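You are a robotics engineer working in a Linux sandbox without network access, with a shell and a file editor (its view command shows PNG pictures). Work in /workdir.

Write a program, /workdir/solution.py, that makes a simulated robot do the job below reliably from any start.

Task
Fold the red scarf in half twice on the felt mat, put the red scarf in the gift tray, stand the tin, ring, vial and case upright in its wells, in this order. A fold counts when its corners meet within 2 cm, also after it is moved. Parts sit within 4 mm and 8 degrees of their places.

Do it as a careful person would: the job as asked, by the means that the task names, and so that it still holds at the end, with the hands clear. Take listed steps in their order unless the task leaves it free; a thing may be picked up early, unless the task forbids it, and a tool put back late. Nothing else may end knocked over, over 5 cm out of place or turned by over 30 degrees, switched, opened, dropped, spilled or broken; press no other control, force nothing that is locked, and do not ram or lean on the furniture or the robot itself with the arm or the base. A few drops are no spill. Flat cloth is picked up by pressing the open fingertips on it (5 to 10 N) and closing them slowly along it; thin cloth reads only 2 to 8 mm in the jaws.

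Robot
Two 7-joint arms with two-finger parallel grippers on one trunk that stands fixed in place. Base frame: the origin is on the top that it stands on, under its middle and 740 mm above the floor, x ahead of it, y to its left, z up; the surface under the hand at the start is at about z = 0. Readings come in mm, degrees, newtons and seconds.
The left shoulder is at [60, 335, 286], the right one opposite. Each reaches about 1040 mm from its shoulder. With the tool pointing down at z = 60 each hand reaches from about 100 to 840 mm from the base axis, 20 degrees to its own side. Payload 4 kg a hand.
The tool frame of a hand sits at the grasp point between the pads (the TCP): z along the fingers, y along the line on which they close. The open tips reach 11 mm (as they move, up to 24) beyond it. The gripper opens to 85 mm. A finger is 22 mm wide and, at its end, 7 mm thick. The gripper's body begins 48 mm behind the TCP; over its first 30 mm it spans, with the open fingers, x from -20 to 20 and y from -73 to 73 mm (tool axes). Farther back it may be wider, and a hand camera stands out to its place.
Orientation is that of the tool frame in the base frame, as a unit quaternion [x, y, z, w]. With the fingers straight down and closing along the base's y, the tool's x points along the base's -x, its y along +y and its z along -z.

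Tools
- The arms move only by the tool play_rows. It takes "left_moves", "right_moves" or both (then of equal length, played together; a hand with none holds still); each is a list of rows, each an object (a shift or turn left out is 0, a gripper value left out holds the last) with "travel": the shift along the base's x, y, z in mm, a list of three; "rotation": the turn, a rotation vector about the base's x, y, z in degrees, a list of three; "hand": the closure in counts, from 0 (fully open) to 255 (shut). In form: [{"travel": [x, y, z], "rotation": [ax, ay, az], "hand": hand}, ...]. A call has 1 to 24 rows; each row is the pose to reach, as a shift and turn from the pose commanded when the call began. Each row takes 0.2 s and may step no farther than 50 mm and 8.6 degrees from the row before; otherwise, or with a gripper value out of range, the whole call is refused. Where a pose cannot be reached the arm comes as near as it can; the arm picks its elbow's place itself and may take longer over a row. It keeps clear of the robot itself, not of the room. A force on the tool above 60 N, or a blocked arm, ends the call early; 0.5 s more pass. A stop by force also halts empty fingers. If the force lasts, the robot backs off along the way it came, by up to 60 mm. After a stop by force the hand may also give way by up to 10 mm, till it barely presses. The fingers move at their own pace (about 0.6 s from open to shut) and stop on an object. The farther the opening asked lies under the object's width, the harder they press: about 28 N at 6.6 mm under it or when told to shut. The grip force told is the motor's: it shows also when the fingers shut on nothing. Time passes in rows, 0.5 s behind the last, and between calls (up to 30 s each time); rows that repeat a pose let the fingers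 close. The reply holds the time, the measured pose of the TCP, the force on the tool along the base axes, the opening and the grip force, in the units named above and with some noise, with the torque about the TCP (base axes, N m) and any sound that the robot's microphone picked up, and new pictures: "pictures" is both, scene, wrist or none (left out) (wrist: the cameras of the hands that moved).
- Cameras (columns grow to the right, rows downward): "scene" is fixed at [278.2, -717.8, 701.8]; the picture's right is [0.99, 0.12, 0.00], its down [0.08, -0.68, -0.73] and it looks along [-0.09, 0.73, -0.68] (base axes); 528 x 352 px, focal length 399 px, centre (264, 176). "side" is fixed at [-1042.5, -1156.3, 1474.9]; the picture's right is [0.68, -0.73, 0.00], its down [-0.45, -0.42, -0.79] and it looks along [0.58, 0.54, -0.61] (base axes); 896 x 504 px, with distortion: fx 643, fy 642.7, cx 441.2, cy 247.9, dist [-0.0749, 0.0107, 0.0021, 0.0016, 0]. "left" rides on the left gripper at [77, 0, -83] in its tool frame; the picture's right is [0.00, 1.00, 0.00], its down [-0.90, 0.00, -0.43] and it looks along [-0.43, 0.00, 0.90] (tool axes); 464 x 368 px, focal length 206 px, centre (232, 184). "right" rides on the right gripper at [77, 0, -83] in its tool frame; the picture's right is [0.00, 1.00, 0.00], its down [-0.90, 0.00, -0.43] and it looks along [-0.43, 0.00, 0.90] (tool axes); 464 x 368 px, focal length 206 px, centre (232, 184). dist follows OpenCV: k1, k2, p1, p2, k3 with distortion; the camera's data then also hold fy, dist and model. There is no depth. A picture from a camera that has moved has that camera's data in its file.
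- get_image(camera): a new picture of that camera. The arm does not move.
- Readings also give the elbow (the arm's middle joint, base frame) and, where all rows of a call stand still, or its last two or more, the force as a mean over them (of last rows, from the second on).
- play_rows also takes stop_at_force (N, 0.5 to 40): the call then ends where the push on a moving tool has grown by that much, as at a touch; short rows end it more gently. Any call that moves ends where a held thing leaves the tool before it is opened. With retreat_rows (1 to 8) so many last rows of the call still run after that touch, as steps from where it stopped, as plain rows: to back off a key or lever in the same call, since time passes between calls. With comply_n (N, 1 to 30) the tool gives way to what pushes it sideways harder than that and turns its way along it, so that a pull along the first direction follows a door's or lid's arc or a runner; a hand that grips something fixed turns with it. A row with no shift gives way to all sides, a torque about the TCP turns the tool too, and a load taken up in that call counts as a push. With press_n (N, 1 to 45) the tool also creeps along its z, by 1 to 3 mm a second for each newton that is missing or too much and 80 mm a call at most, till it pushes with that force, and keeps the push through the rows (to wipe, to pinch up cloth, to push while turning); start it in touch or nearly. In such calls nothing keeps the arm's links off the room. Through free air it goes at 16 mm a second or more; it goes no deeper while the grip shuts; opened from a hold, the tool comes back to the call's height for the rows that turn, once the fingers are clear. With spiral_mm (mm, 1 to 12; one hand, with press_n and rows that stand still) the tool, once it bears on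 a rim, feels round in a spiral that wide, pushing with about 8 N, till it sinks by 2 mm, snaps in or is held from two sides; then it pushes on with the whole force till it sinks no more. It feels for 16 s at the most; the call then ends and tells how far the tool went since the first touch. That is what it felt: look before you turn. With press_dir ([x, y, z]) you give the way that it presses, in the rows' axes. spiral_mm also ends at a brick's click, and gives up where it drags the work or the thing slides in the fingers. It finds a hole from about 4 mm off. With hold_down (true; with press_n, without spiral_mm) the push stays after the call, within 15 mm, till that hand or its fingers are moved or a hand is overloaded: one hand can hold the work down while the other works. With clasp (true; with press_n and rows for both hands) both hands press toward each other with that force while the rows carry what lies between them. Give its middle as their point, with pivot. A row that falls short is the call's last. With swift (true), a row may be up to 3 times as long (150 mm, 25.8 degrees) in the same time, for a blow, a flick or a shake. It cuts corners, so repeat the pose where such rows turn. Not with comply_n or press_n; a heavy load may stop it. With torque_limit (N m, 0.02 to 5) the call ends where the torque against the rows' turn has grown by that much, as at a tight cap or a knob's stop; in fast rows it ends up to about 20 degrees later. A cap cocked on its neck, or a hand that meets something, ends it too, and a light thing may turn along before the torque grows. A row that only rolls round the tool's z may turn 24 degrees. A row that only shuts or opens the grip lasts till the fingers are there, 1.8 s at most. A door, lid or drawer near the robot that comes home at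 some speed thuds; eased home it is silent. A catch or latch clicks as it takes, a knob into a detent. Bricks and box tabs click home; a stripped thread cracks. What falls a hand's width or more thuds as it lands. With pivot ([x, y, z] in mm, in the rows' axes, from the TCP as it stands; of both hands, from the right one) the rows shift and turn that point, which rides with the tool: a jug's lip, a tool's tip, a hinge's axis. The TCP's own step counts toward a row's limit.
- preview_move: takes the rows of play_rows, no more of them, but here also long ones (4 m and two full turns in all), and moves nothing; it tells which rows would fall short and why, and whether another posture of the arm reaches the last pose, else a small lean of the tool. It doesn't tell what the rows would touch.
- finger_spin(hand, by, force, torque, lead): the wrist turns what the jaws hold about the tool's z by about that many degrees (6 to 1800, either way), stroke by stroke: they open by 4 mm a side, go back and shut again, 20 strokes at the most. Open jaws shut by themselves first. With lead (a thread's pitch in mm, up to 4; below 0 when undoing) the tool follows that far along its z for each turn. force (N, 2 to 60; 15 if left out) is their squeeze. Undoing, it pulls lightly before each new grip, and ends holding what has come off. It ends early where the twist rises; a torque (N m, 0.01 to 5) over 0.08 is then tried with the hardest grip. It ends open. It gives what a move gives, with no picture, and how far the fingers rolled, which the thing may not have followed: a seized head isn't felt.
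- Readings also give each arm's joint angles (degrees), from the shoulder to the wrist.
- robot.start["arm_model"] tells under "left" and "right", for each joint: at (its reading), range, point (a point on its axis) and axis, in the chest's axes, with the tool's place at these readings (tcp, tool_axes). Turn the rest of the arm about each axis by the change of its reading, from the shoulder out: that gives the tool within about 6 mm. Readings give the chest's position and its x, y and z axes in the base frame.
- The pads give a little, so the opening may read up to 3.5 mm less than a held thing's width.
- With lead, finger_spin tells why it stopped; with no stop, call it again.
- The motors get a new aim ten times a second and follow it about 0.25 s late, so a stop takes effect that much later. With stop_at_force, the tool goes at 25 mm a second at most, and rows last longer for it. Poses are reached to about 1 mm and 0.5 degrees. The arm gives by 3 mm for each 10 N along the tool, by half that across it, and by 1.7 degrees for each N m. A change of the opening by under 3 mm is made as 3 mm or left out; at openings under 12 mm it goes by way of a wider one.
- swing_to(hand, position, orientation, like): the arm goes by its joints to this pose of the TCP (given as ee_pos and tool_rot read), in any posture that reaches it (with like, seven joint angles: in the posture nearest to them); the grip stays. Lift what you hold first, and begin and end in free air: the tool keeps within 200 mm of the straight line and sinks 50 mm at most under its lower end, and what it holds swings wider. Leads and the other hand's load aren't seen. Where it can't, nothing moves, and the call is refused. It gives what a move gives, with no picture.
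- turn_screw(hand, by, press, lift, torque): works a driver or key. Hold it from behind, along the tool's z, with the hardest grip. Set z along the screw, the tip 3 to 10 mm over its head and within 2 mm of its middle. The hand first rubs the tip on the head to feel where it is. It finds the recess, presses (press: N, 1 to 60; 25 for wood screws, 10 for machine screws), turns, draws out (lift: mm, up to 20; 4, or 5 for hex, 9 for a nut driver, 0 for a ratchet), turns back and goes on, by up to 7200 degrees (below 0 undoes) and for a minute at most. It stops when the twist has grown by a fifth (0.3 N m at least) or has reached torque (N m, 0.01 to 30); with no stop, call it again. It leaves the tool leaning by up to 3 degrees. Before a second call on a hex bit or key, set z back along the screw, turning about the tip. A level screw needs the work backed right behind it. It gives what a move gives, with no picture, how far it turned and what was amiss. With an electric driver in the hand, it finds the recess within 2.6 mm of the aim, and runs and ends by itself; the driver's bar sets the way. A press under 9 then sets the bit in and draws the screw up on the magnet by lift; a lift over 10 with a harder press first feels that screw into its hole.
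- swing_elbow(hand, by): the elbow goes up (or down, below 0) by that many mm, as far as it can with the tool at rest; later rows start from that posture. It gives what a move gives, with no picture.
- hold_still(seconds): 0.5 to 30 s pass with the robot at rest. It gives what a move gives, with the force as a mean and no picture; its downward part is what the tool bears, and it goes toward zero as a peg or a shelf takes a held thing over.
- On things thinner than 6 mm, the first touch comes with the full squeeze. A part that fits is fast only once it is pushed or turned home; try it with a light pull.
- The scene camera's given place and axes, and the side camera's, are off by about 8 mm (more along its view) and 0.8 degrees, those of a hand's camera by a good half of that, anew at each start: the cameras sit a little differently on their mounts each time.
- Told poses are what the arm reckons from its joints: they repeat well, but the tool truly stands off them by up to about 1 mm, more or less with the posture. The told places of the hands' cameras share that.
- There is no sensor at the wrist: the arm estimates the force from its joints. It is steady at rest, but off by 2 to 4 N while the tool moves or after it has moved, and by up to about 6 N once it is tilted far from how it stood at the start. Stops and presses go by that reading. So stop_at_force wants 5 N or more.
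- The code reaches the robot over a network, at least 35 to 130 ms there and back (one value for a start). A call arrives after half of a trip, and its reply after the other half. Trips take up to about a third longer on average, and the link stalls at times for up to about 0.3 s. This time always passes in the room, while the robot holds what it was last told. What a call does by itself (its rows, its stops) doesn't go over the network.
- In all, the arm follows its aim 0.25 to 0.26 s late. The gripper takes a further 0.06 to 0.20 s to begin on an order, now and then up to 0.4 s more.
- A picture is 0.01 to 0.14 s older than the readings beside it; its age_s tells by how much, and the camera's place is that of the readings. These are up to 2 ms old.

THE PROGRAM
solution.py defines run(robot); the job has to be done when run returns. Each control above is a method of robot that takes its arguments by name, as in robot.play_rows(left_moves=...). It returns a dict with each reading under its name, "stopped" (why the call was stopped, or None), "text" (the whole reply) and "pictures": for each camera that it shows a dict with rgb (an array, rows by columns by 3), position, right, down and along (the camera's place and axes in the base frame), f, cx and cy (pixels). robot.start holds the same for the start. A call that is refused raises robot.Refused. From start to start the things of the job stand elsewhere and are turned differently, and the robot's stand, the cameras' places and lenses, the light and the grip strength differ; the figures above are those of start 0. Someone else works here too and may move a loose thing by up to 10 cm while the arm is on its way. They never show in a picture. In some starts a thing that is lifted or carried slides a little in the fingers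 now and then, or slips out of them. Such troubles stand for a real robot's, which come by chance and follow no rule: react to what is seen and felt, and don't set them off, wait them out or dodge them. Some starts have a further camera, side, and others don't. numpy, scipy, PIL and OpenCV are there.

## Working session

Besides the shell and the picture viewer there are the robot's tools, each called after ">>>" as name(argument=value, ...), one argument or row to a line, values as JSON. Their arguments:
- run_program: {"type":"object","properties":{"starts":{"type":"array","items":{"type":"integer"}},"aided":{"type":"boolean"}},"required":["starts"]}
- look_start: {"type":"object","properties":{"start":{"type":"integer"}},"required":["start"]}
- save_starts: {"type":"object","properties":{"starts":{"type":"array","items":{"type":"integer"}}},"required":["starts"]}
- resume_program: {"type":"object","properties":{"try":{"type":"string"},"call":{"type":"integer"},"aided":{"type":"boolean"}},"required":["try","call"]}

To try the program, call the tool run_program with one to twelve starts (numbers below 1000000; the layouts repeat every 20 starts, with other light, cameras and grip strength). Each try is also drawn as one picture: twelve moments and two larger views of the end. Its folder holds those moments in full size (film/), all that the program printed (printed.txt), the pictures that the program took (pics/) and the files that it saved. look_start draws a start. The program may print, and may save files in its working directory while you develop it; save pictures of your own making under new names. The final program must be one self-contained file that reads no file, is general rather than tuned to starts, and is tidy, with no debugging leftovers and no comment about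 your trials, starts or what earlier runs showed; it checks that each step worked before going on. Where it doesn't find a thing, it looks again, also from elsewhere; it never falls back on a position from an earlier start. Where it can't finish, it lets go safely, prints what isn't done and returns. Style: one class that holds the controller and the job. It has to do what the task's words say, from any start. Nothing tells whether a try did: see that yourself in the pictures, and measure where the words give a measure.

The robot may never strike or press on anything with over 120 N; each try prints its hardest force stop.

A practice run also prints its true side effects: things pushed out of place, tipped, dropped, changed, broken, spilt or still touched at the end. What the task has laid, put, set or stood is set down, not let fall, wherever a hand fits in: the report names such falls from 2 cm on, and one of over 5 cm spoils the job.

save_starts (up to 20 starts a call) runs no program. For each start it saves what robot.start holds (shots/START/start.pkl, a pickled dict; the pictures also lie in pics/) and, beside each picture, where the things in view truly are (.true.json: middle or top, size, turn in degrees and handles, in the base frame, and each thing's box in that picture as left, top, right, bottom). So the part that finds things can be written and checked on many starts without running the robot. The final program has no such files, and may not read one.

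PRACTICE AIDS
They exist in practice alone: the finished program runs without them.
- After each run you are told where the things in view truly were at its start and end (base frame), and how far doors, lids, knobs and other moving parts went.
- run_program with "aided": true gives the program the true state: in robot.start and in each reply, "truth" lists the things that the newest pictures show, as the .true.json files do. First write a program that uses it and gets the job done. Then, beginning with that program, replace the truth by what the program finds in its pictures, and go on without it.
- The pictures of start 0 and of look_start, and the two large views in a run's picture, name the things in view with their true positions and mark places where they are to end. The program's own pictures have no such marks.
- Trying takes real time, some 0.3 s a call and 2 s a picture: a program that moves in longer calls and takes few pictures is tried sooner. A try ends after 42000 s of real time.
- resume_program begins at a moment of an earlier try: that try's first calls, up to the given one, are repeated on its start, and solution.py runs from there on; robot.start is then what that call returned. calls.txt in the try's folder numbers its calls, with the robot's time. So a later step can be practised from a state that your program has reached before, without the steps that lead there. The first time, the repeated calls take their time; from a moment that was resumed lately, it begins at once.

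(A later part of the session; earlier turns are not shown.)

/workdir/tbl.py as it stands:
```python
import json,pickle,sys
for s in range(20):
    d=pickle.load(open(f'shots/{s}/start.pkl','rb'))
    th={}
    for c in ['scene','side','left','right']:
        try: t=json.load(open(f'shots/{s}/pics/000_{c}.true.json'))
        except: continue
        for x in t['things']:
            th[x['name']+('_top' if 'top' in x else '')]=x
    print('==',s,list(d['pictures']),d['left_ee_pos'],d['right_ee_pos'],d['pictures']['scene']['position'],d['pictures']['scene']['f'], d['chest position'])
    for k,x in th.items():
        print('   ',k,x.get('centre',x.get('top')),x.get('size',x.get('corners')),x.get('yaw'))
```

View /workdir/pics/scenes0.png

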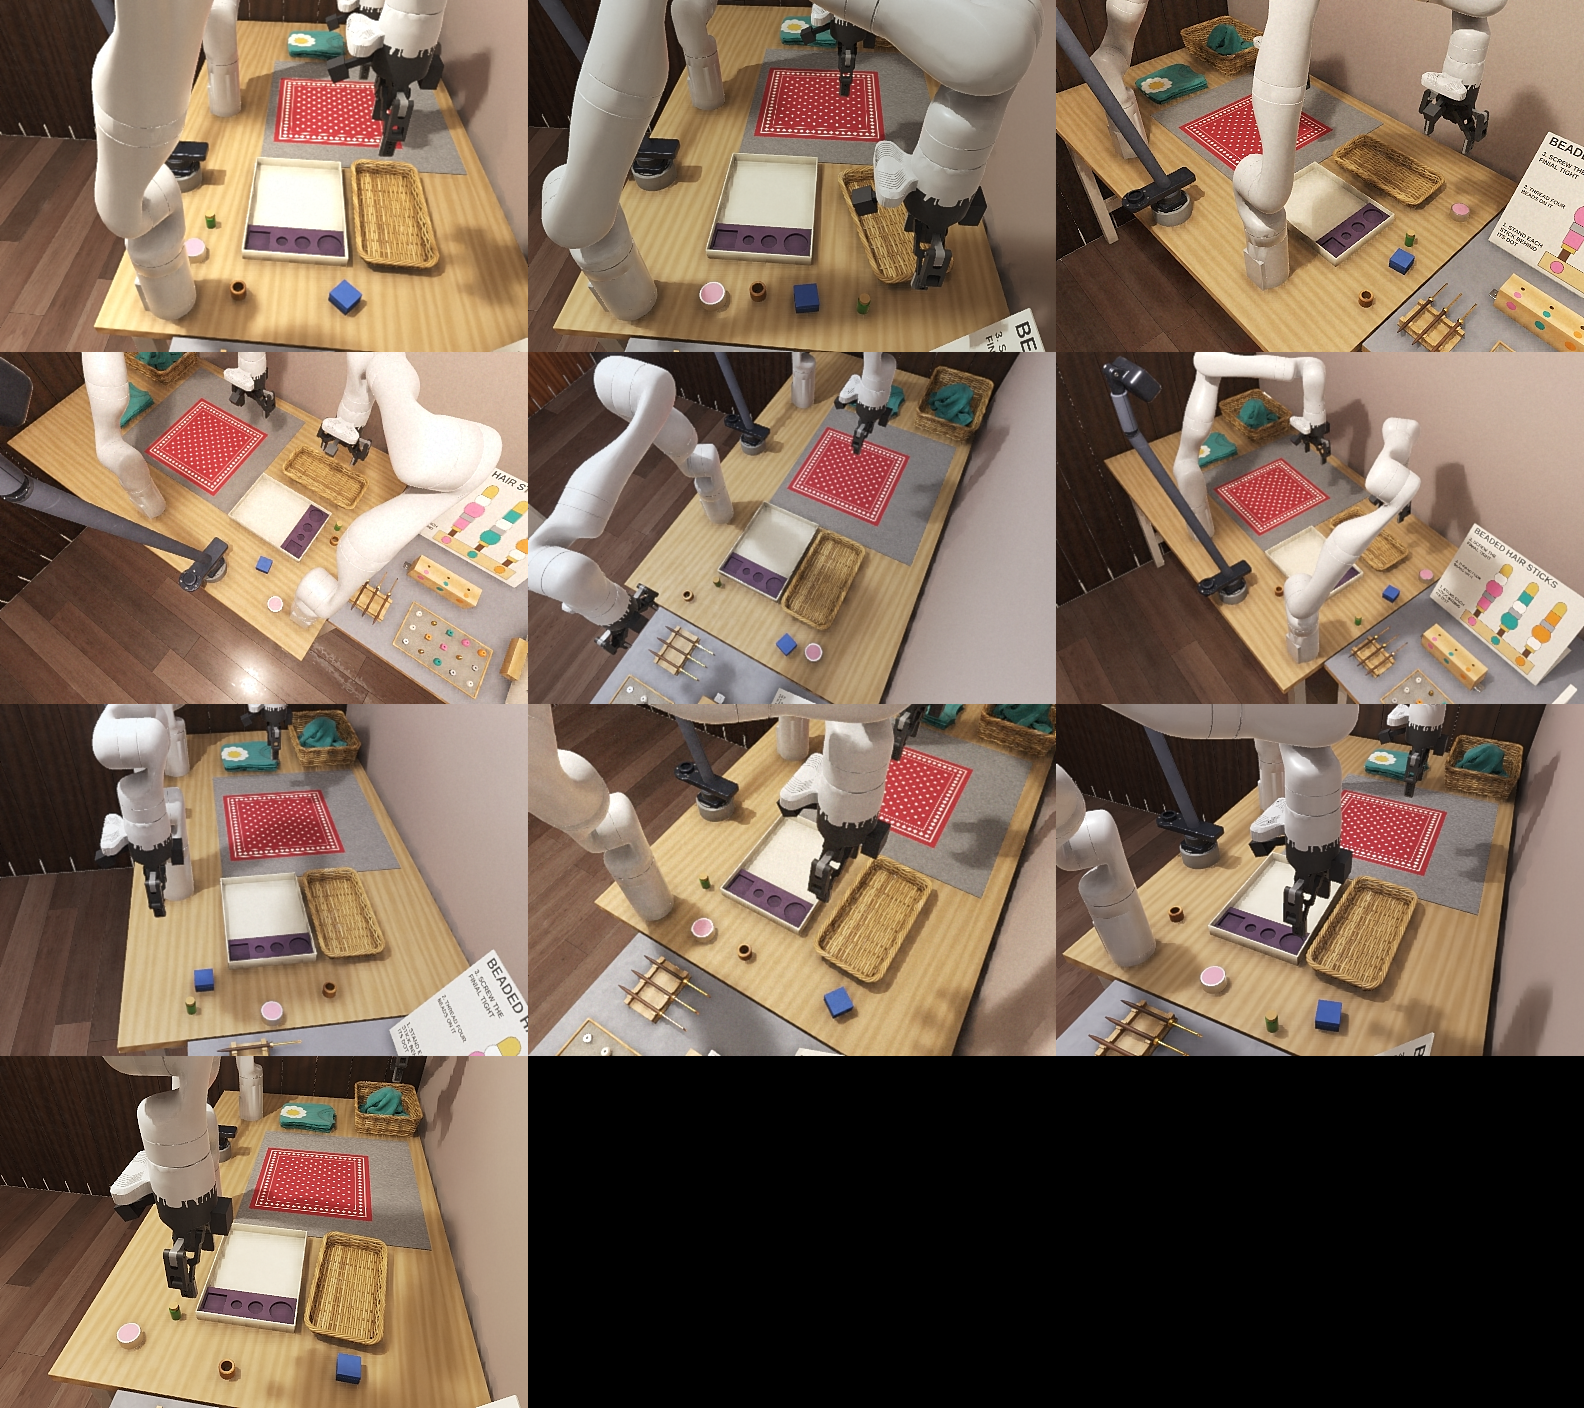

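View /workdir/pics/scenes1.png

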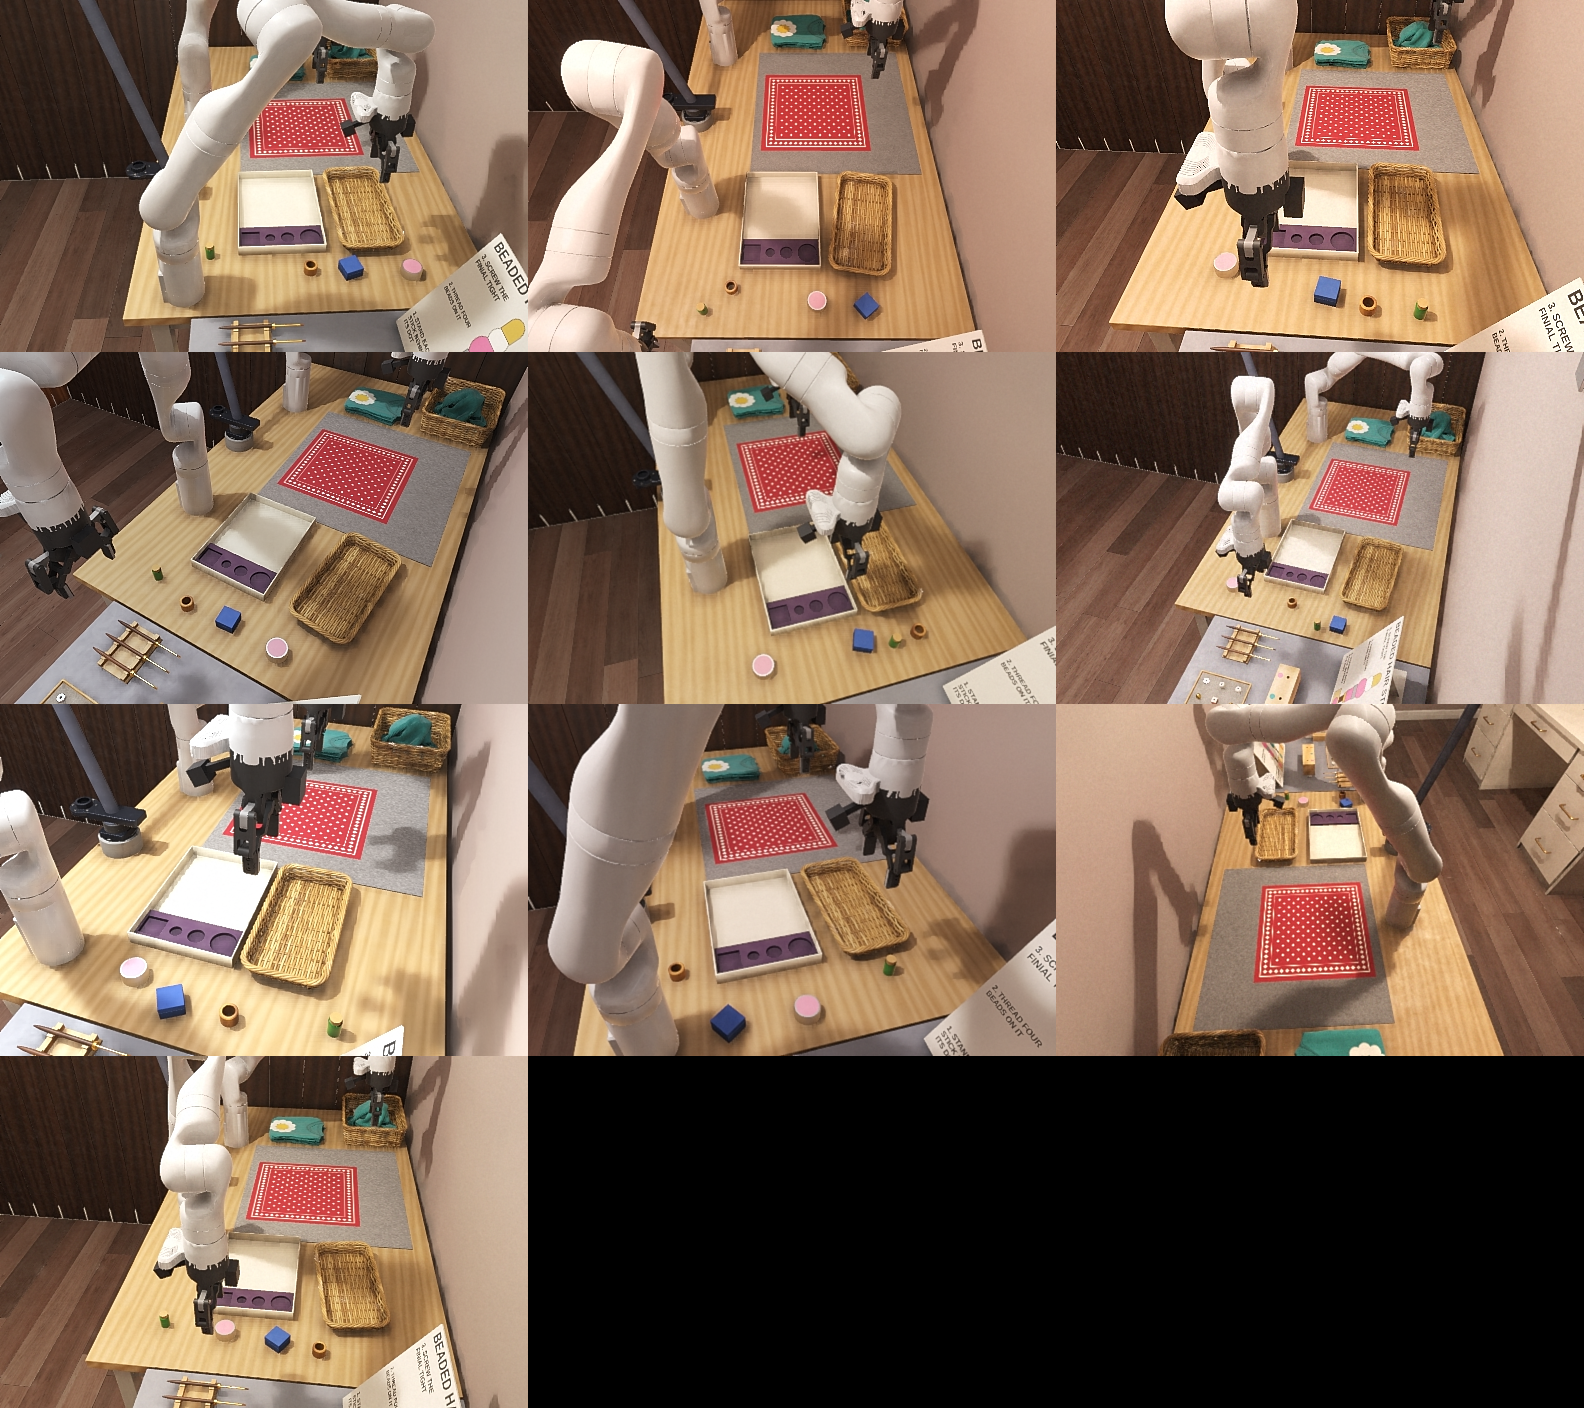

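View /workdir/pics/sides.png

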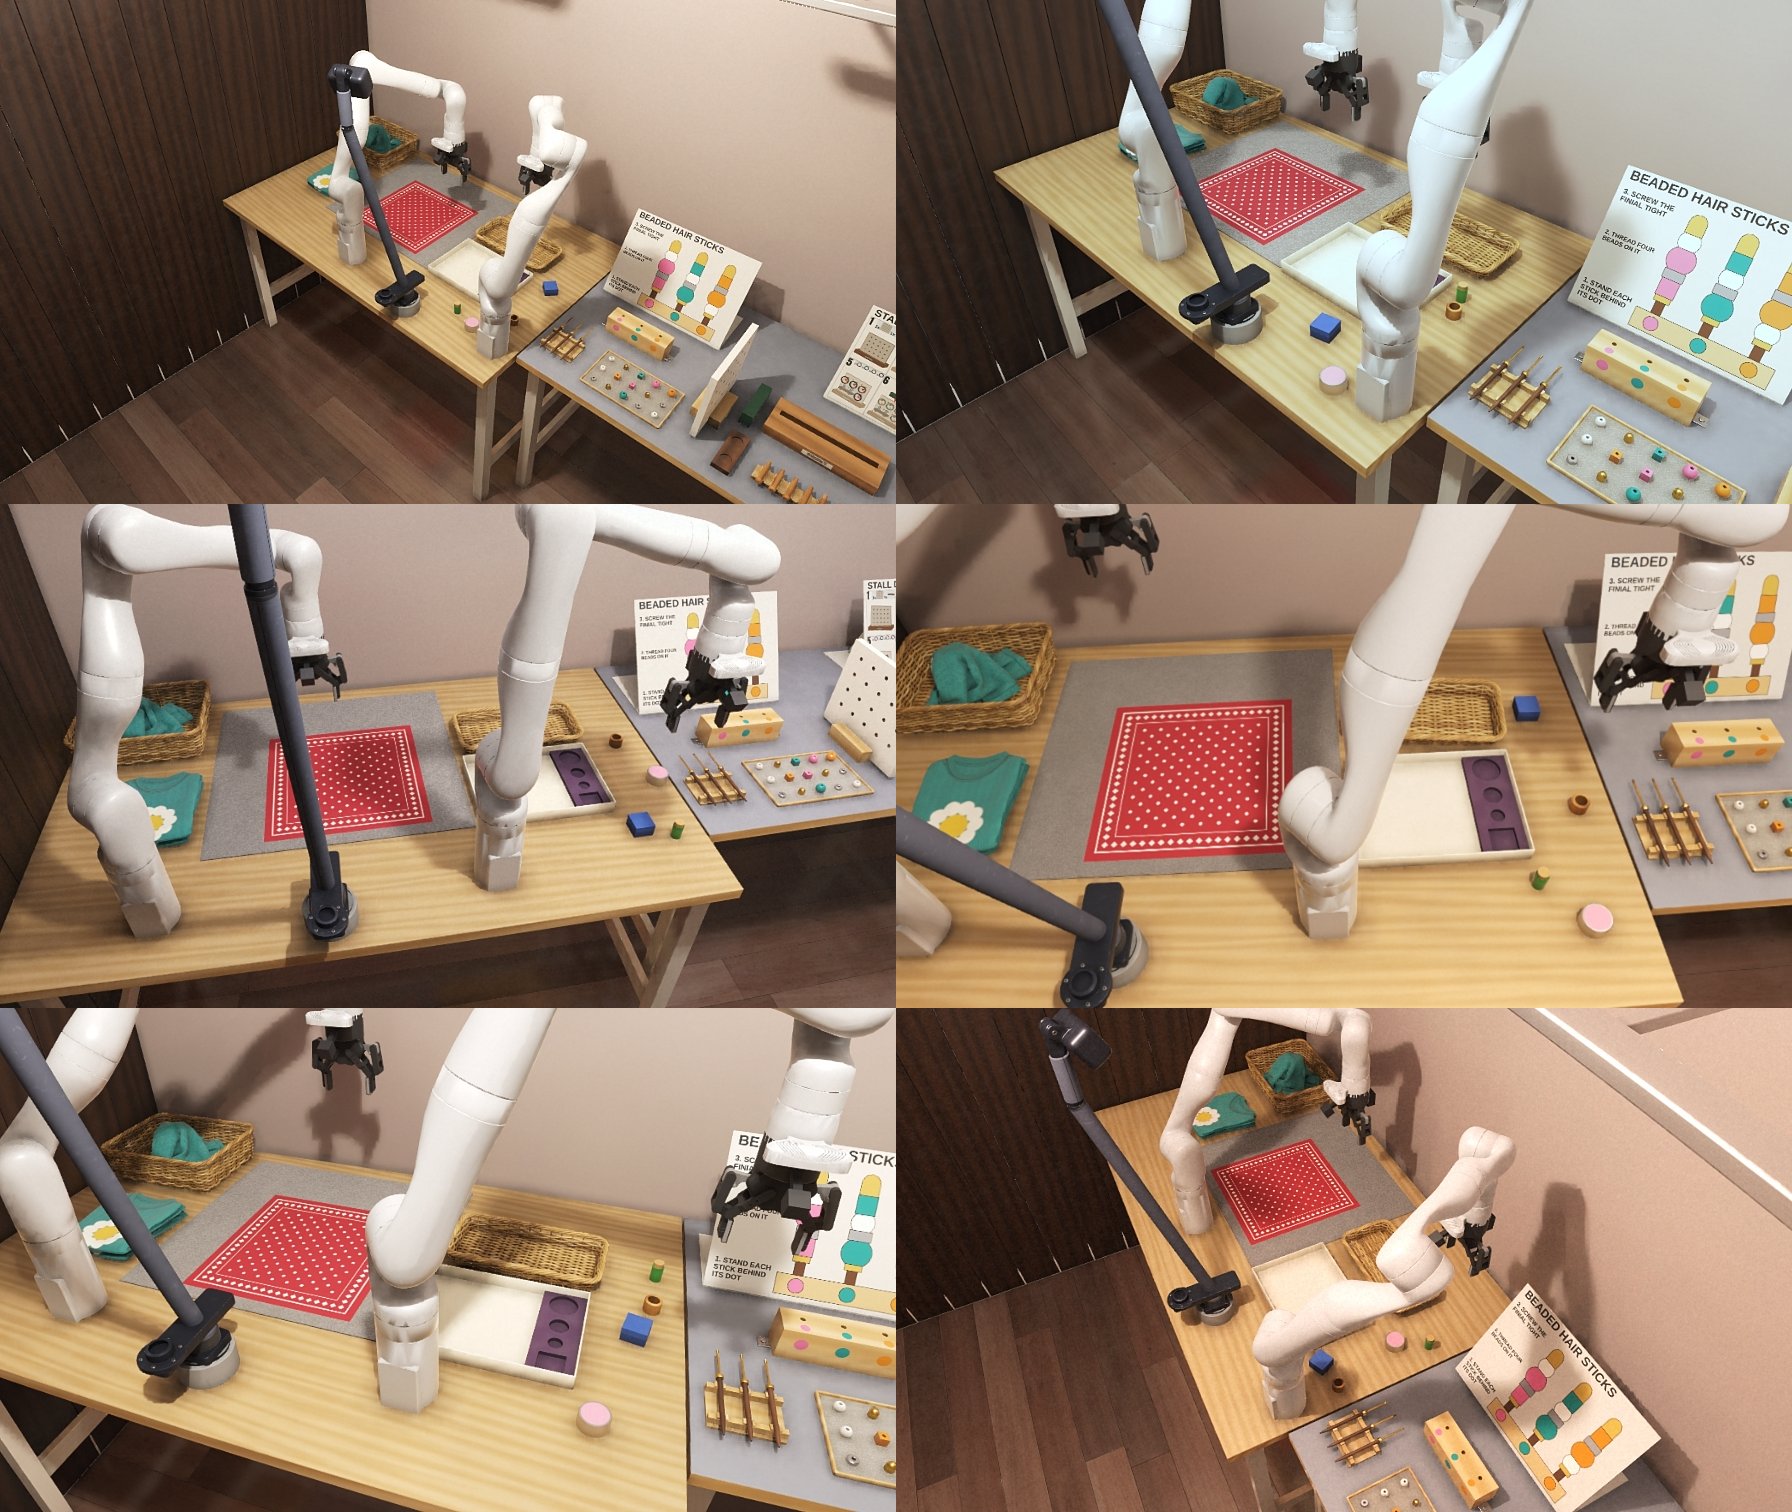

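View /workdir/pics/wr.png

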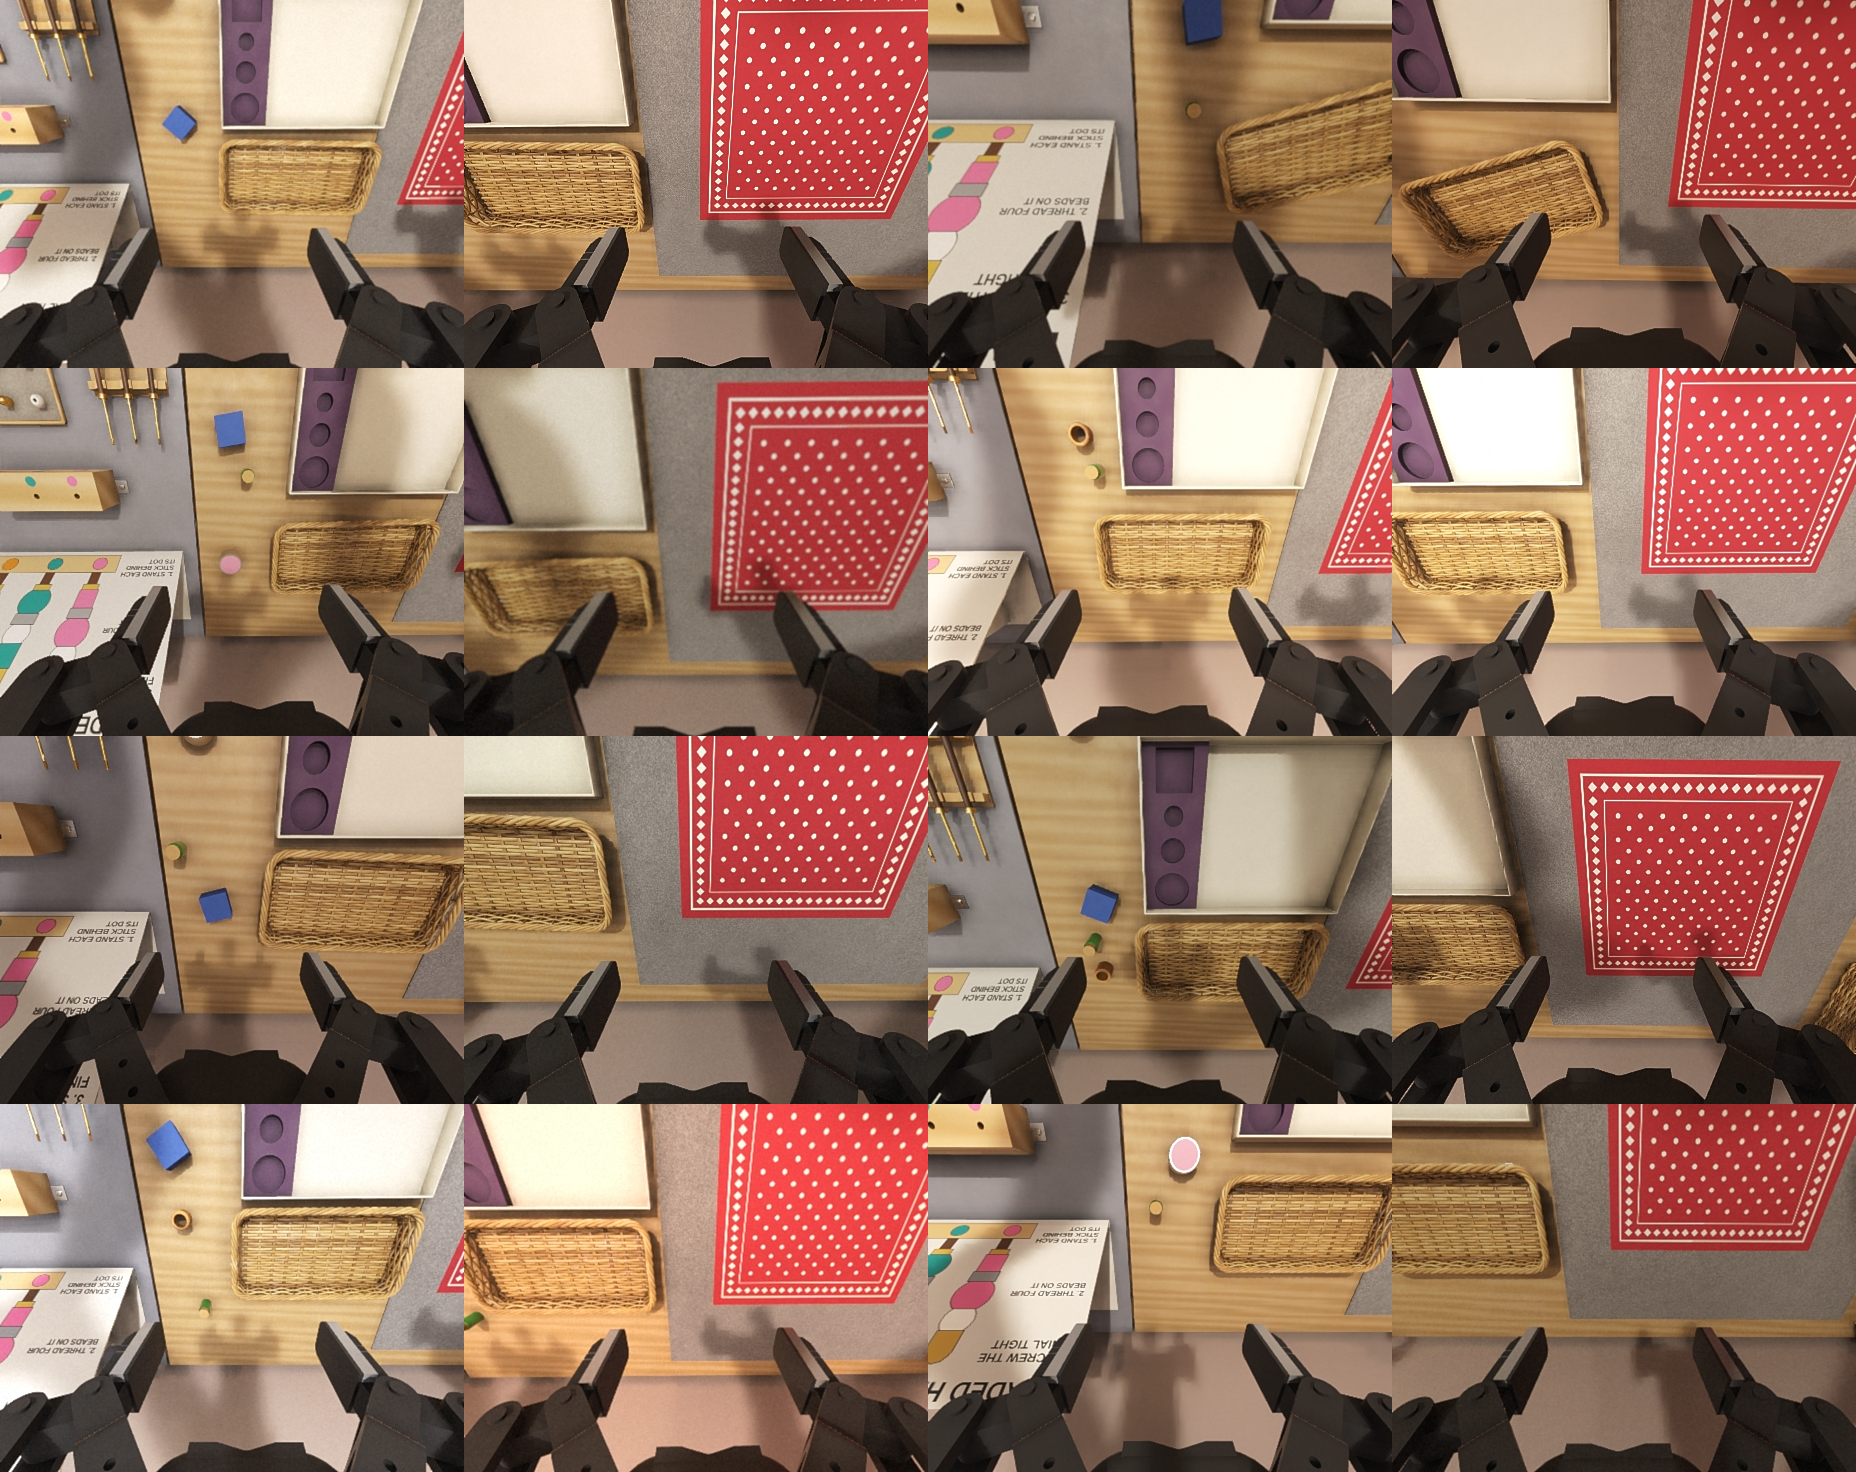

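```bash
cd /workdir; python3 - <<'E'
import pickle,numpy as np
from scipy.spatial.transform import Rotation as R
for s in range(20):
    d=pickle.load(open(f'shots/{s}/start.pkl','rb'))
    o=[]
    for h in ['left','right']:
        Rt=R.from_quat(d[h+'_tool_rot']).as_matrix(); p=np.array(d[h+'_ee_pos']); c=d['pictures'][h]
        o.append((np.round(Rt.T@(c['position']-p),1).tolist(),np.round(Rt.T@c['along'],2).tolist(),c['f'],[k for k in c if k in('dist','fy')]))
    print(s,o[1],d['left_tool_rot'],d['right_tool_rot'],d['left_joint angles'],d['right_joint angles'])
E
cat > solution.py <<'E'
import os, sys, time, pickle
import numpy as np
from scipy.spatial.transform import Rotation as R
def run(robot):
    print(os.getcwd(), os.listdir('.'), os.path.exists('/workdir/tbl.py'))
    print([a for a in dir(robot) if not a.startswith('_')])
    print(robot.start.keys()); print(robot.start['truth'])
    cmd={h:np.array(robot.start[h+'_ee_pos']) for h in('left','right')}
    def go(l,r,hand=None,n=None,**k):
        d={'left':np.array(l)-cmd['left'],'right':np.array(r)-cmd['right']}
        n=n or int(max(np.linalg.norm(v) for v in d.values())/40)+1
        a={h+'_moves':[dict(travel=(d[h]*(i+1)/n).tolist(),**({} if hand is None else {'hand':hand})) for i in range(n)] for h in d}
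        t=time.time(); o=robot.play_rows(**a,**k); print('---',time.time()-t); print(o['text'])
        for h in d: cmd[h]=cmd[h]+d[h]
        return o
    o=go([555,205,60],[555,-100,60],hand=140,pictures='both')
    print(o.keys())
    print(robot.preview_move(left_moves=[dict(travel=[-400,100,0])]))
    o=go([555,205,30],[555,-100,30],pictures='both')
    o=go([555,205,30],[555,-100,30],n=8,press_n=7,pictures='both')
    rows=[dict(hand=int(140+115*(i+1)/10)) for i in range(10)]+[dict(hand=255)]*2
    t=time.time();o=robot.play_rows(left_moves=rows,right_moves=rows,press_n=7,pictures='both');print('---',time.time()-t); print(o['text'])
    rows=[dict(travel=[-5*(i+1),0,10*(i+1)]) for i in range(8)]
    t=time.time();o=robot.play_rows(left_moves=rows,right_moves=rows,pictures='both');print('---',time.time()-t); print(o['text'])
    print(o['truth'])
E
```

```text
0 ([77.3, 0.1, -82.9], [-0.43, 0.0, 0.9], 206.0, []) [-0.001, 1.0, 0.0, -0.001] [0.0, 1.0, 0.0, 0.0] [-4.7, 19.9, -37.4, 98.2, 13.0, 66.4, 143.6] [-32.6, 21.4, -72.5, 90.3, 20.5, 83.3, 138.9]
1 ([77.2, -0.3, -83.1], [-0.43, -0.0, 0.9], 206.0, []) [0.0, 1.0, -0.002, 0.001] [0.0, 1.0, 0.0, -0.001] [11.4, 26.1, -29.5, 88.4, 13.4, 68.9, 136.8] [27.0, 32.2, 52.6, 81.8, -25.5, 78.5, -153.7]
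2 ([77.4, 0.3, -83.1], [-0.43, -0.0, 0.9], 206.0, []) [0.0, 1.0, 0.0, -0.001] [-0.001, 1.0, 0.0, 0.0] [48.3, 28.2, -3.8, 81.1, 1.8, 70.8, 127.8] [-1.8, 13.5, 35.2, 90.7, -7.9, 78.2, -142.1]
3 ([77.2, 0.6, -83.1], [-0.43, 0.0, 0.9], 206.0, []) [-0.001, 1.0, 0.0, 0.0] [0.0, 1.0, 0.0, 0.0] [0.9, 21.6, -36.8, 89.8, 13.3, 73.1, 140.3] [-10.2, 18.9, -45.4, 91.9, 13.8, 74.9, 142.8]
4 ([77.3, 0.5, -83.2], [-0.43, -0.0, 0.9], 206.0, []) [-0.001, 1.0, 0.0, 0.0] [0.0, 1.0, 0.0, 0.0] [50.6, 37.5, 10.0, 49.7, -6.0, 93.2, 136.9] [-58.3, 24.5, 21.4, 82.0, -9.0, 75.2, -99.9]
5 ([76.9, -0.2, -83.2], [-0.43, -0.0, 0.9], 206.0, []) [0.0, 1.0, 0.001, -0.001] [0.0, 1.0, 0.0, 0.001] [12.3, 21.2, -26.1, 79.7, 9.2, 81.3, 141.8] [-25.4, 31.9, -61.6, 87.2, 28.5, 77.9, 141.3]
6 ([76.3, 0.4, -83.4], [-0.43, -0.0, 0.9], 206.0, []) [0.0, 1.0, 0.0, 0.0] [0.001, 1.0, 0.0, 0.001] [43.6, 23.4, -3.9, 87.9, 1.6, 68.7, 132.2] [-85.1, 5.3, 5.5, 97.6, -0.6, 77.1, -89.5]
7 ([76.9, 0.2, -83.7], [-0.43, 0.0, 0.9], 206.0, []) [0.0, 1.0, 0.001, -0.001] [0.0, 1.0, 0.0, 0.001] [-4.0, 21.9, -43.9, 87.6, 15.5, 76.9, 138.6] [-33.7, 33.8, -77.6, 80.3, 32.9, 91.2, 139.3]
8 ([77.2, 0.1, -83.0], [-0.43, -0.0, 0.9], 206.0, []) [0.0, 1.0, 0.0, 0.0] [-0.001, 1.0, 0.001, 0.001] [-12.7, 32.2, -47.7, 85.8, 24.3, 72.8, 142.2] [-42.7, 43.3, -85.9, 97.8, 43.8, 81.4, 130.4]
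9 ([76.5, 0.3, -83.1], [-0.43, -0.0, 0.9], 206.0, []) [0.0, 1.0, 0.0, 0.0] [-0.001, 1.0, 0.0, 0.0] [33.7, 41.3, -3.0, 42.6, 2.0, 96.2, 144.3] [-49.6, 25.2, 35.5, 78.7, -14.6, 80.6, -95.0]
10 ([76.1, 0.1, -83.4], [-0.43, 0.0, 0.9], 206.0, []) [0.0, 1.0, 0.0, 0.0] [0.001, 1.0, 0.0, 0.001] [-5.5, 14.6, -33.2, 97.0, 8.4, 70.9, 150.4] [-15.5, 30.9, -49.4, 86.1, 24.0, 73.9, 143.4]
11 ([76.9, -0.4, -83.2], [-0.43, -0.0, 0.9], 206.0, []) [-0.001, 1.0, 0.0, 0.0] [0.0, 1.0, 0.0, 0.0] [41.5, 50.9, 4.1, 23.6, -3.3, 105.5, 140.2] [-76.0, 26.2, 20.1, 86.5, -9.3, 68.9, -82.4]
12 ([77.1, -0.6, -83.1], [-0.43, 0.0, 0.9], 206.0, []) [0.0, 1.0, 0.0, 0.0] [0.0, 1.0, -0.001, 0.0] [33.1, 43.8, -9.9, 45.3, 6.9, 91.4, 139.9] [-59.0, 24.4, 19.8, 81.0, -8.3, 76.0, -101.0]
13 ([77.3, -0.7, -83.1], [-0.43, -0.0, 0.9], 206.0, []) [-0.001, 1.0, 0.0, 0.0] [0.0, 1.0, -0.001, 0.0] [36.9, 44.7, -1.8, 39.9, 1.3, 95.5, 141.9] [-51.0, 25.2, 33.0, 79.9, -13.6, 78.8, -95.9]
14 ([77.0, 0.4, -83.3], [-0.43, 0.0, 0.9], 206.0, []) [-0.001, 1.0, 0.0, 0.0] [0.0, 1.0, 0.0, 0.0] [48.3, 27.8, -3.5, 80.3, 1.7, 72.0, 128.0] [-5.4, 8.0, 29.6, 111.8, -4.5, 61.3, -143.1]
15 ([77.3, -0.1, -83.2], [-0.43, -0.0, 0.9], 206.0, []) [0.0, 1.0, -0.001, 0.0] [-0.001, 1.0, 0.0, 0.0] [38.2, 46.5, -2.4, 38.9, 1.7, 94.6, 140.4] [-65.3, 24.5, 10.5, 84.0, -4.5, 72.0, -103.6]
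16 ([76.9, 0.4, -83.2], [-0.43, -0.0, 0.9], 206.0, []) [-0.001, 1.0, 0.0, 0.0] [-0.001, 1.0, 0.0, 0.001] [13.0, 24.8, -27.7, 84.9, 11.8, 73.2, 138.0] [-42.3, 37.0, -84.3, 89.9, 36.9, 86.6, 137.0]
17 ([76.4, -0.6, -83.3], [-0.43, 0.0, 0.9], 206.0, []) [0.0, 1.0, 0.0, 0.0] [0.0, 1.0, 0.0, 0.0] [-0.1, 23.5, -42.2, 85.3, 15.9, 77.4, 136.8] [-28.0, 26.4, -55.1, 91.4, 22.3, 74.0, 149.5]
18 ([76.4, 0.9, -83.4], [-0.43, -0.0, 0.9], 206.0, []) [0.0, 1.0, 0.0, 0.0] [0.0, 1.0, 0.001, 0.001] [-11.8, 30.0, -47.3, 80.5, 22.0, 78.9, 144.2] [-43.4, 37.8, -79.2, 81.1, 37.0, 90.4, 147.4]
19 ([76.9, -0.7, -83.0], [-0.43, 0.0, 0.9], 206.0, []) [-0.001, 1.0, 0.0, 0.0] [0.0, 1.0, 0.0, 0.0] [28.9, 41.4, -14.1, 49.8, 9.3, 89.6, 140.3] [-59.1, 25.8, 19.8, 85.8, -9.0, 69.9, -99.8]
```

>>> run_program(
  starts=[14],
  aided=true,
)

```text
start 14: the program ran to its end; ended at 18 s after 6 calls; force stops 0; side effects: none; picture: runs/002_start14/film.png
truly, at the start (base frame, mm): red scarf middle [400.0, 53.0, 3.0], its own corners [[220.0, 233.0, 3.0], [220.0, -127.0, 3.0], [580.0, -127.0, 3.0], [580.0, 233.0, 3.0]], 100% lying open; felt mat top [460.0, 73.0, 3.0], turned 90.0 degrees; gift tray top [292.0, -337.0, 4.0], turned 90.0 degrees; hair pin tin middle [150.0, -597.0, 13.0], turned -50.0 degrees; wooden scarf ring middle [526.0, -609.0, 13.0], turned 136.0 degrees; glitter vial middle [460.0, -618.0, 21.0], turned 139.0 degrees; brooch case middle [389.0, -598.0, 15.0], turned -114.0 degrees; gift tray middle [292.0, -377.0, 15.0], turned -90.0 degrees; small wicker basket middle [496.0, -387.0, 20.0], turned -90.0 degrees; bare hair stick middle [232.0, -746.0, 22.0], turned -90.0 degrees; bare hair stick middle [232.0, -784.0, 22.0], turned -90.0 degrees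; stick rest middle [210.0, -785.0, 11.0], turned -90.0 degrees; bare hair stick middle [232.0, -822.0, 22.0], turned -90.0 degrees
truly, at the end (base frame, mm): red scarf middle [413.0, 54.0, 4.0], its own corners [[238.0, 236.0, 3.0], [234.0, -124.0, 3.0], [583.0, -104.0, 3.0], [573.0, 214.0, 3.0]], 93% lying open; felt mat top [460.0, 73.0, 3.0], turned 90.0 degrees; gift tray top [292.0, -337.0, 4.0], turned 90.0 degrees; hair pin tin middle [150.0, -597.0, 13.0], turned -50.0 degrees; wooden scarf ring middle [526.0, -609.0, 13.0], turned 136.0 degrees; glitter vial middle [460.0, -618.0, 21.0], turned 139.0 degrees; brooch case middle [389.0, -598.0, 15.0], turned -114.0 degrees; small wicker basket middle [496.0, -387.0, 20.0], turned -90.0 degrees; folded teal t-shirt middle [345.0, 468.0, 31.0], turned -89.0 degrees; folded teal t-shirt middle [355.0, 472.0, 10.0], turned -91.0 degrees; wicker basket middle [645.0, 543.0, 45.0], turned -90.0 degrees; teal t-shirt middle [648.0, 552.0, 40.0], its own corners (two of the hem, then the upper outer ends) [[569.0, 547.0, 9.0], [641.0, 556.0, 9.0], [697.0, 454.0, 9.0], [593.0, 629.0, 9.0]], the middle of its top edge [732.0, 530.0, 13.0], 20% lying open; gift tray middle [292.0, -377.0, 15.0], turned -90.0 degrees
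ght_joint angles: [51.3, 54.1, 47.3, 87.9, -44.4, 58.4, -171.7]
right_elbow: [280.1, -66.8, 529.0]
left joints allow a turn about the tool's z of: [60.0, -270.0]
right joints allow a turn about the tool's z of: [10.0, -360.0]
chest position: [0.0, 0.1, 285.7]
chest axes: [[1.0, 0.0, 0.0], [0.0, 1.0, 0.0], [0.0, 0.0, 1.0]]
stopped in row 3 (left hand): the held thing left the tool; the commanded pose is now the measured one
[{'name': 'red scarf', 'centre': [413.0, 54.0, 4.0], 'corners': [[238.0, 236.0, 3.0], [234.0, -124.0, 3.0], [583.0, -104.0, 3.0], [573.0, 214.0, 3.0]], 'top_z': 17.0, 'own_corners': [[238.0, 236.0, 3.0], [234.0, -124.0, 3.0], [583.0, -104.0, 3.0], [573.0, 214.0, 3.0]], 'lies_open': 0.93}, {'name': 'felt mat', 'top': [460.0, 73.0, 3.0], 'size': [580.0, 540.0], 'yaw': 90.0}, {'name': 'gift tray', 'top': [292.0, -337.0, 4.0], 'size': [214.0, 212.0], 'yaw': 90.0}, {'name': 'hair pin tin', 'centre': [150.0, -597.0, 13.0], 'size': [50.0, 50.0, 25.0], 'yaw': -50.0, 'tilt': 0, 'foot_top_z': [0.0, 25.0]}, {'name': 'wooden scarf ring', 'centre': [526.0, -609.0, 13.0], 'size': [32.0, 32.0, 26.0], 'yaw': 136.0, 'tilt': 0, 'foot_top_z': [0.0, 26.0]}, {'name': 'glitter vial', 'centre': [460.0, -618.0, 21.0], 'size': [23.0, 23.0, 42.0], 'yaw': 139.0, 'tilt': 0, 'foot_top_z': [0.0, 42.0]}, {'name': 'brooch case', 'centre': [389.0, -598.0, 15.0], 'size': [44.0, 44.0, 29.0], 'yaw': -114.0, 'tilt': 0, 'foot_top_z': [0.0, 29.0]}, {'name': 'small wicker basket', 'centre': [496.0, -387.0, 20.0], 'size': [320.0, 170.0, 40.0], 'yaw': -90.0, 'tilt': 0, 'foot_top_z': [0.0, 40.0]}, {'name': 'folded teal t-shirt', 'centre': [345.0, 468.0, 31.0], 'size': [189.0, 229.0, 21.0], 'yaw': -89.0, 'tilt': 0, 'foot_top_z': [21.0, 42.0]}, {'name': 'folded teal t-shirt', 'centre': [355.0, 472.0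, 10.0], 'size': [189.0, 229.0, 21.0], 'yaw': -91.0, 'tilt': 0, 'foot_top_z': [-2.0, 22.0]}, {'name': 'wicker basket', 'centre': [645.0, 543.0, 45.0], 'size': [330.0, 250.0, 90.0], 'yaw': -90.0, 'tilt': 0, 'foot_top_z': [0.0, 90.0]}, {'name': 'teal t-shirt', 'centre': [648.0, 552.0, 40.0], 'corners': [[547.0, 603.0, 12.0], [695.0, 434.0, 16.0], [747.0, 508.0, 10.0], [577.0, 651.0, 12.0]], 'top_z': 119.0, 'own_corners': [[569.0, 547.0, 9.0], [641.0, 556.0, 9.0], [697.0, 454.0, 9.0], [593.0, 629.0, 9.0]], 'lies_open': 0.2, 'neck': [732.0, 530.0, 13.0]}, {'name': 'gift tray', 'centre': [292.0, -377.0, 15.0], 'size': [300.0, 218.0, 30.0], 'yaw': -90.0, 'tilt': 0, 'foot_top_z': [0.0, 30.0]}]
```

```bash
cd /workdir; ls -R runs | head -60; cat runs/002_start14/calls.txt | cut -c1-300; cut -c1-400 runs/002_start14/printed.txt | grep -v -E "chest|elbow|moment|tool_rot"
```

```text
runs:
002_start14

runs/002_start14:
calls.txt
film
film.png
pics
printed.txt
solution.py

runs/002_start14/film:
00_0s.png
01_4s.png
02_4s.png
03_6s.png
04_6s.png
05_8s.png
06_8s.png
07_17s.png
08_17s.png
09_18s.png
10_18s.png
11_18s.png

runs/002_start14/pics:
000_left.json
000_left.png
000_right.json
000_right.png
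000_scene.json
000_scene.png
000_side.json
000_side.png
001_left.json
001_left.png
001_right.json
001_right.png
001_scene.json
001_scene.png
003_left.json
003_left.png
003_right.json
003_right.png
003_scene.json
003_scene.png
004_left.json
004_left.png
004_right.json
004_right.png
004_scene.json
004_scene.png
005_left.json
005_left.png
005_right.json
005_right.png
005_scene.json
005_scene.png
006_left.json
006_left.png
1 4.0 s play_rows
2 4.0 s preview_move
3 5.6 s play_rows
4 7.8 s play_rows
5 16.6 s play_rows
6 17.5 s play_rows
/workdir/runs/002_start14 ['.link', 'solution.py', 'printed.txt', 'pics'] True
['Refused', 'start']
[{'name': 'red scarf', 'centre': [400.0, 53.0, 3.0], 'corners': [[220.0, 233.0, 3.0], [220.0, -127.0, 3.0], [580.0, -127.0, 3.0], [580.0, 233.0, 3.0]], 'top_z': 3.0, 'own_corners': [[220.0, 233.0, 3.0], [220.0, -127.0, 3.0], [580.0, -127.0, 3.0], [580.0, 233.0, 3.0]], 'lies_open': 1.0}, {'name': 'felt mat', 'top': [460.0, 73.0, 3.0], 'size': [580.0, 540.0], 'yaw': 90.0}, {'name': 'gift tray', 'top
--- 6.111902952194214
clock: 4.0
left_ee_pos: [554.9, 204.7, 60.1]
left_contact_force: [-1.9, -1.9, 1.5]
left_width: 38.4
left_grip_force: 0.1
left_joint angles: [10.1, 43.6, -6.4, 91.6, 6.2, 45.1, 160.9]
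right_ee_pos: [555.4, -101.0, 60.6]
right_contact_force: [0.3, 0.5, 0.7]
right_width: 38.9
right_grip_force: 0.0
right_joint angles: [50.5, 54.3, 48.1, 84.8, -43.7, 60.8, -172.4]
left joints allow a turn about the tool's z of: [60.0, -280.0]
right joints allow a turn about the tool's z of: [10.0, -360.0]
{'stopped': None, 'text': 'left hand would fall short: row 1 (row 1: joint 4 at its end (1 is at the shoulder); short by 125.0 mm and 0.0 degrees; no clear posture reaches the last pose from here; it does with the tool turned by [0.0, 30.0, 0.0] degrees about the base axes)', 'left hand would fall short': 'row 1 (row 1: joint 4 at its end (1 is at the shoulder); short by 125.0 mm and 0.0 degrees; 
--- 6.760863780975342
clock: 5.6
left_ee_pos: [555.2, 204.6, 30.4]
left_contact_force: [0.8, -2.7, 1.9]
left_width: 38.4
left_grip_force: 0.1
left_joint angles: [10.1, 46.6, -6.4, 92.4, 7.0, 41.4, 160.3]
right_ee_pos: [555.0, -100.5, 30.7]
right_contact_force: [1.2, 0.3, 0.8]
right_width: 38.9
right_grip_force: 0.0
right_joint angles: [49.8, 56.8, 46.4, 85.7, -45.7, 57.7, -171.2]
left joints allow a turn about the tool's z of: [60.0, -260.0]
right joints allow a turn about the tool's z of: [10.0, -360.0]
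--- 14.584529161453247
clock: 7.8
left_ee_pos: [554.9, 205.1, 26.2]
left_contact_force: [-1.4, -0.6, 6.8]
left_mean force: [-0.91, -1.34, 4.63]
left_width: 38.9
left_grip_force: 0.0
left_joint angles: [10.1, 47.0, -6.4, 92.7, 7.1, 40.7, 160.2]
right_ee_pos: [555.3, -99.5, 26.9]
right_contact_force: [-1.2, -0.8, 8.3]
right_mean force: [-0.25, -0.25, 5.95]
right_width: 39.1
right_grip_force: 0.2
right_joint angles: [49.7, 57.2, 46.1, 85.7, -46.0, 57.3, -171.1]
left joints allow a turn about the tool's z of: [60.0, -260.0]
right joints allow a turn about the tool's z of: [10.0, -360.0]
--- 72.41031789779663
clock: 16.6
left_ee_pos: [556.2, 204.7, 27.7]
left_contact_force: [2.0, -0.3, 5.8]
left_mean force: [0.68, -0.8, 7.05]
left_width: 0.0
left_grip_force: 1.2
left_joint angles: [9.8, 46.9, -6.7, 92.6, 7.2, 40.7, 159.8]
right_ee_pos: [556.2, -98.7, 28.3]
right_contact_force: [1.9, 0.9, 6.1]
right_mean force: [1.19, 0.39, 7.08]
right_width: 0.0
right_grip_force: 3.8
right_joint angles: [49.6, 57.0, 46.0, 85.7, -46.0, 57.3, -170.9]
left joints allow a turn about the tool's z of: [60.0, -260.0]
right joints allow a turn about the tool's z of: [10.0, -360.0]
--- 8.044593334197998
clock: 17.5
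left_ee_pos: [541.9, 205.3, 49.8]
left_contact_force: [-1.2, -1.6, -1.4]
left_width: 0.0
left_grip_force: 0.1
left_joint angles: [9.7, 43.5, -7.3, 94.8, 7.3, 42.1, 159.3]
right_ee_pos: [542.5, -100.2, 50.1]
right_contact_force: [0.9, 0.4, 0.1]
right_width: 0.0
right_grip_force: 3.6
right_joint angles: [51.3, 54.1, 47.3, 87.9, -44.4, 58.4, -171.7]
left joints allow a turn about the tool's z of: [60.0, -270.0]
right joints allow a turn about the tool's z of: [10.0, -360.0]
stopped in row 3 (left hand): the held thing left the tool; the commanded pose is now the measured one
[{'name': 'red scarf', 'centre': [413.0, 54.0, 4.0], 'corners': [[238.0, 236.0, 3.0], [234.0, -124.0, 3.0], [583.0, -104.0, 3.0], [573.0, 214.0, 3.0]], 'top_z': 17.0, 'own_corners': [[238.0, 236.0, 3.0], [234.0, -124.0, 3.0], [583.0, -104.0, 3.0], [573.0, 214.0, 3.0]], 'lies_open': 0.93}, {'name': 'felt mat', 'top': [460.0, 73.0, 3.0], 'size': [580.0, 540.0], 'yaw': 90.0}, {'name': 'gift tray', 't
```

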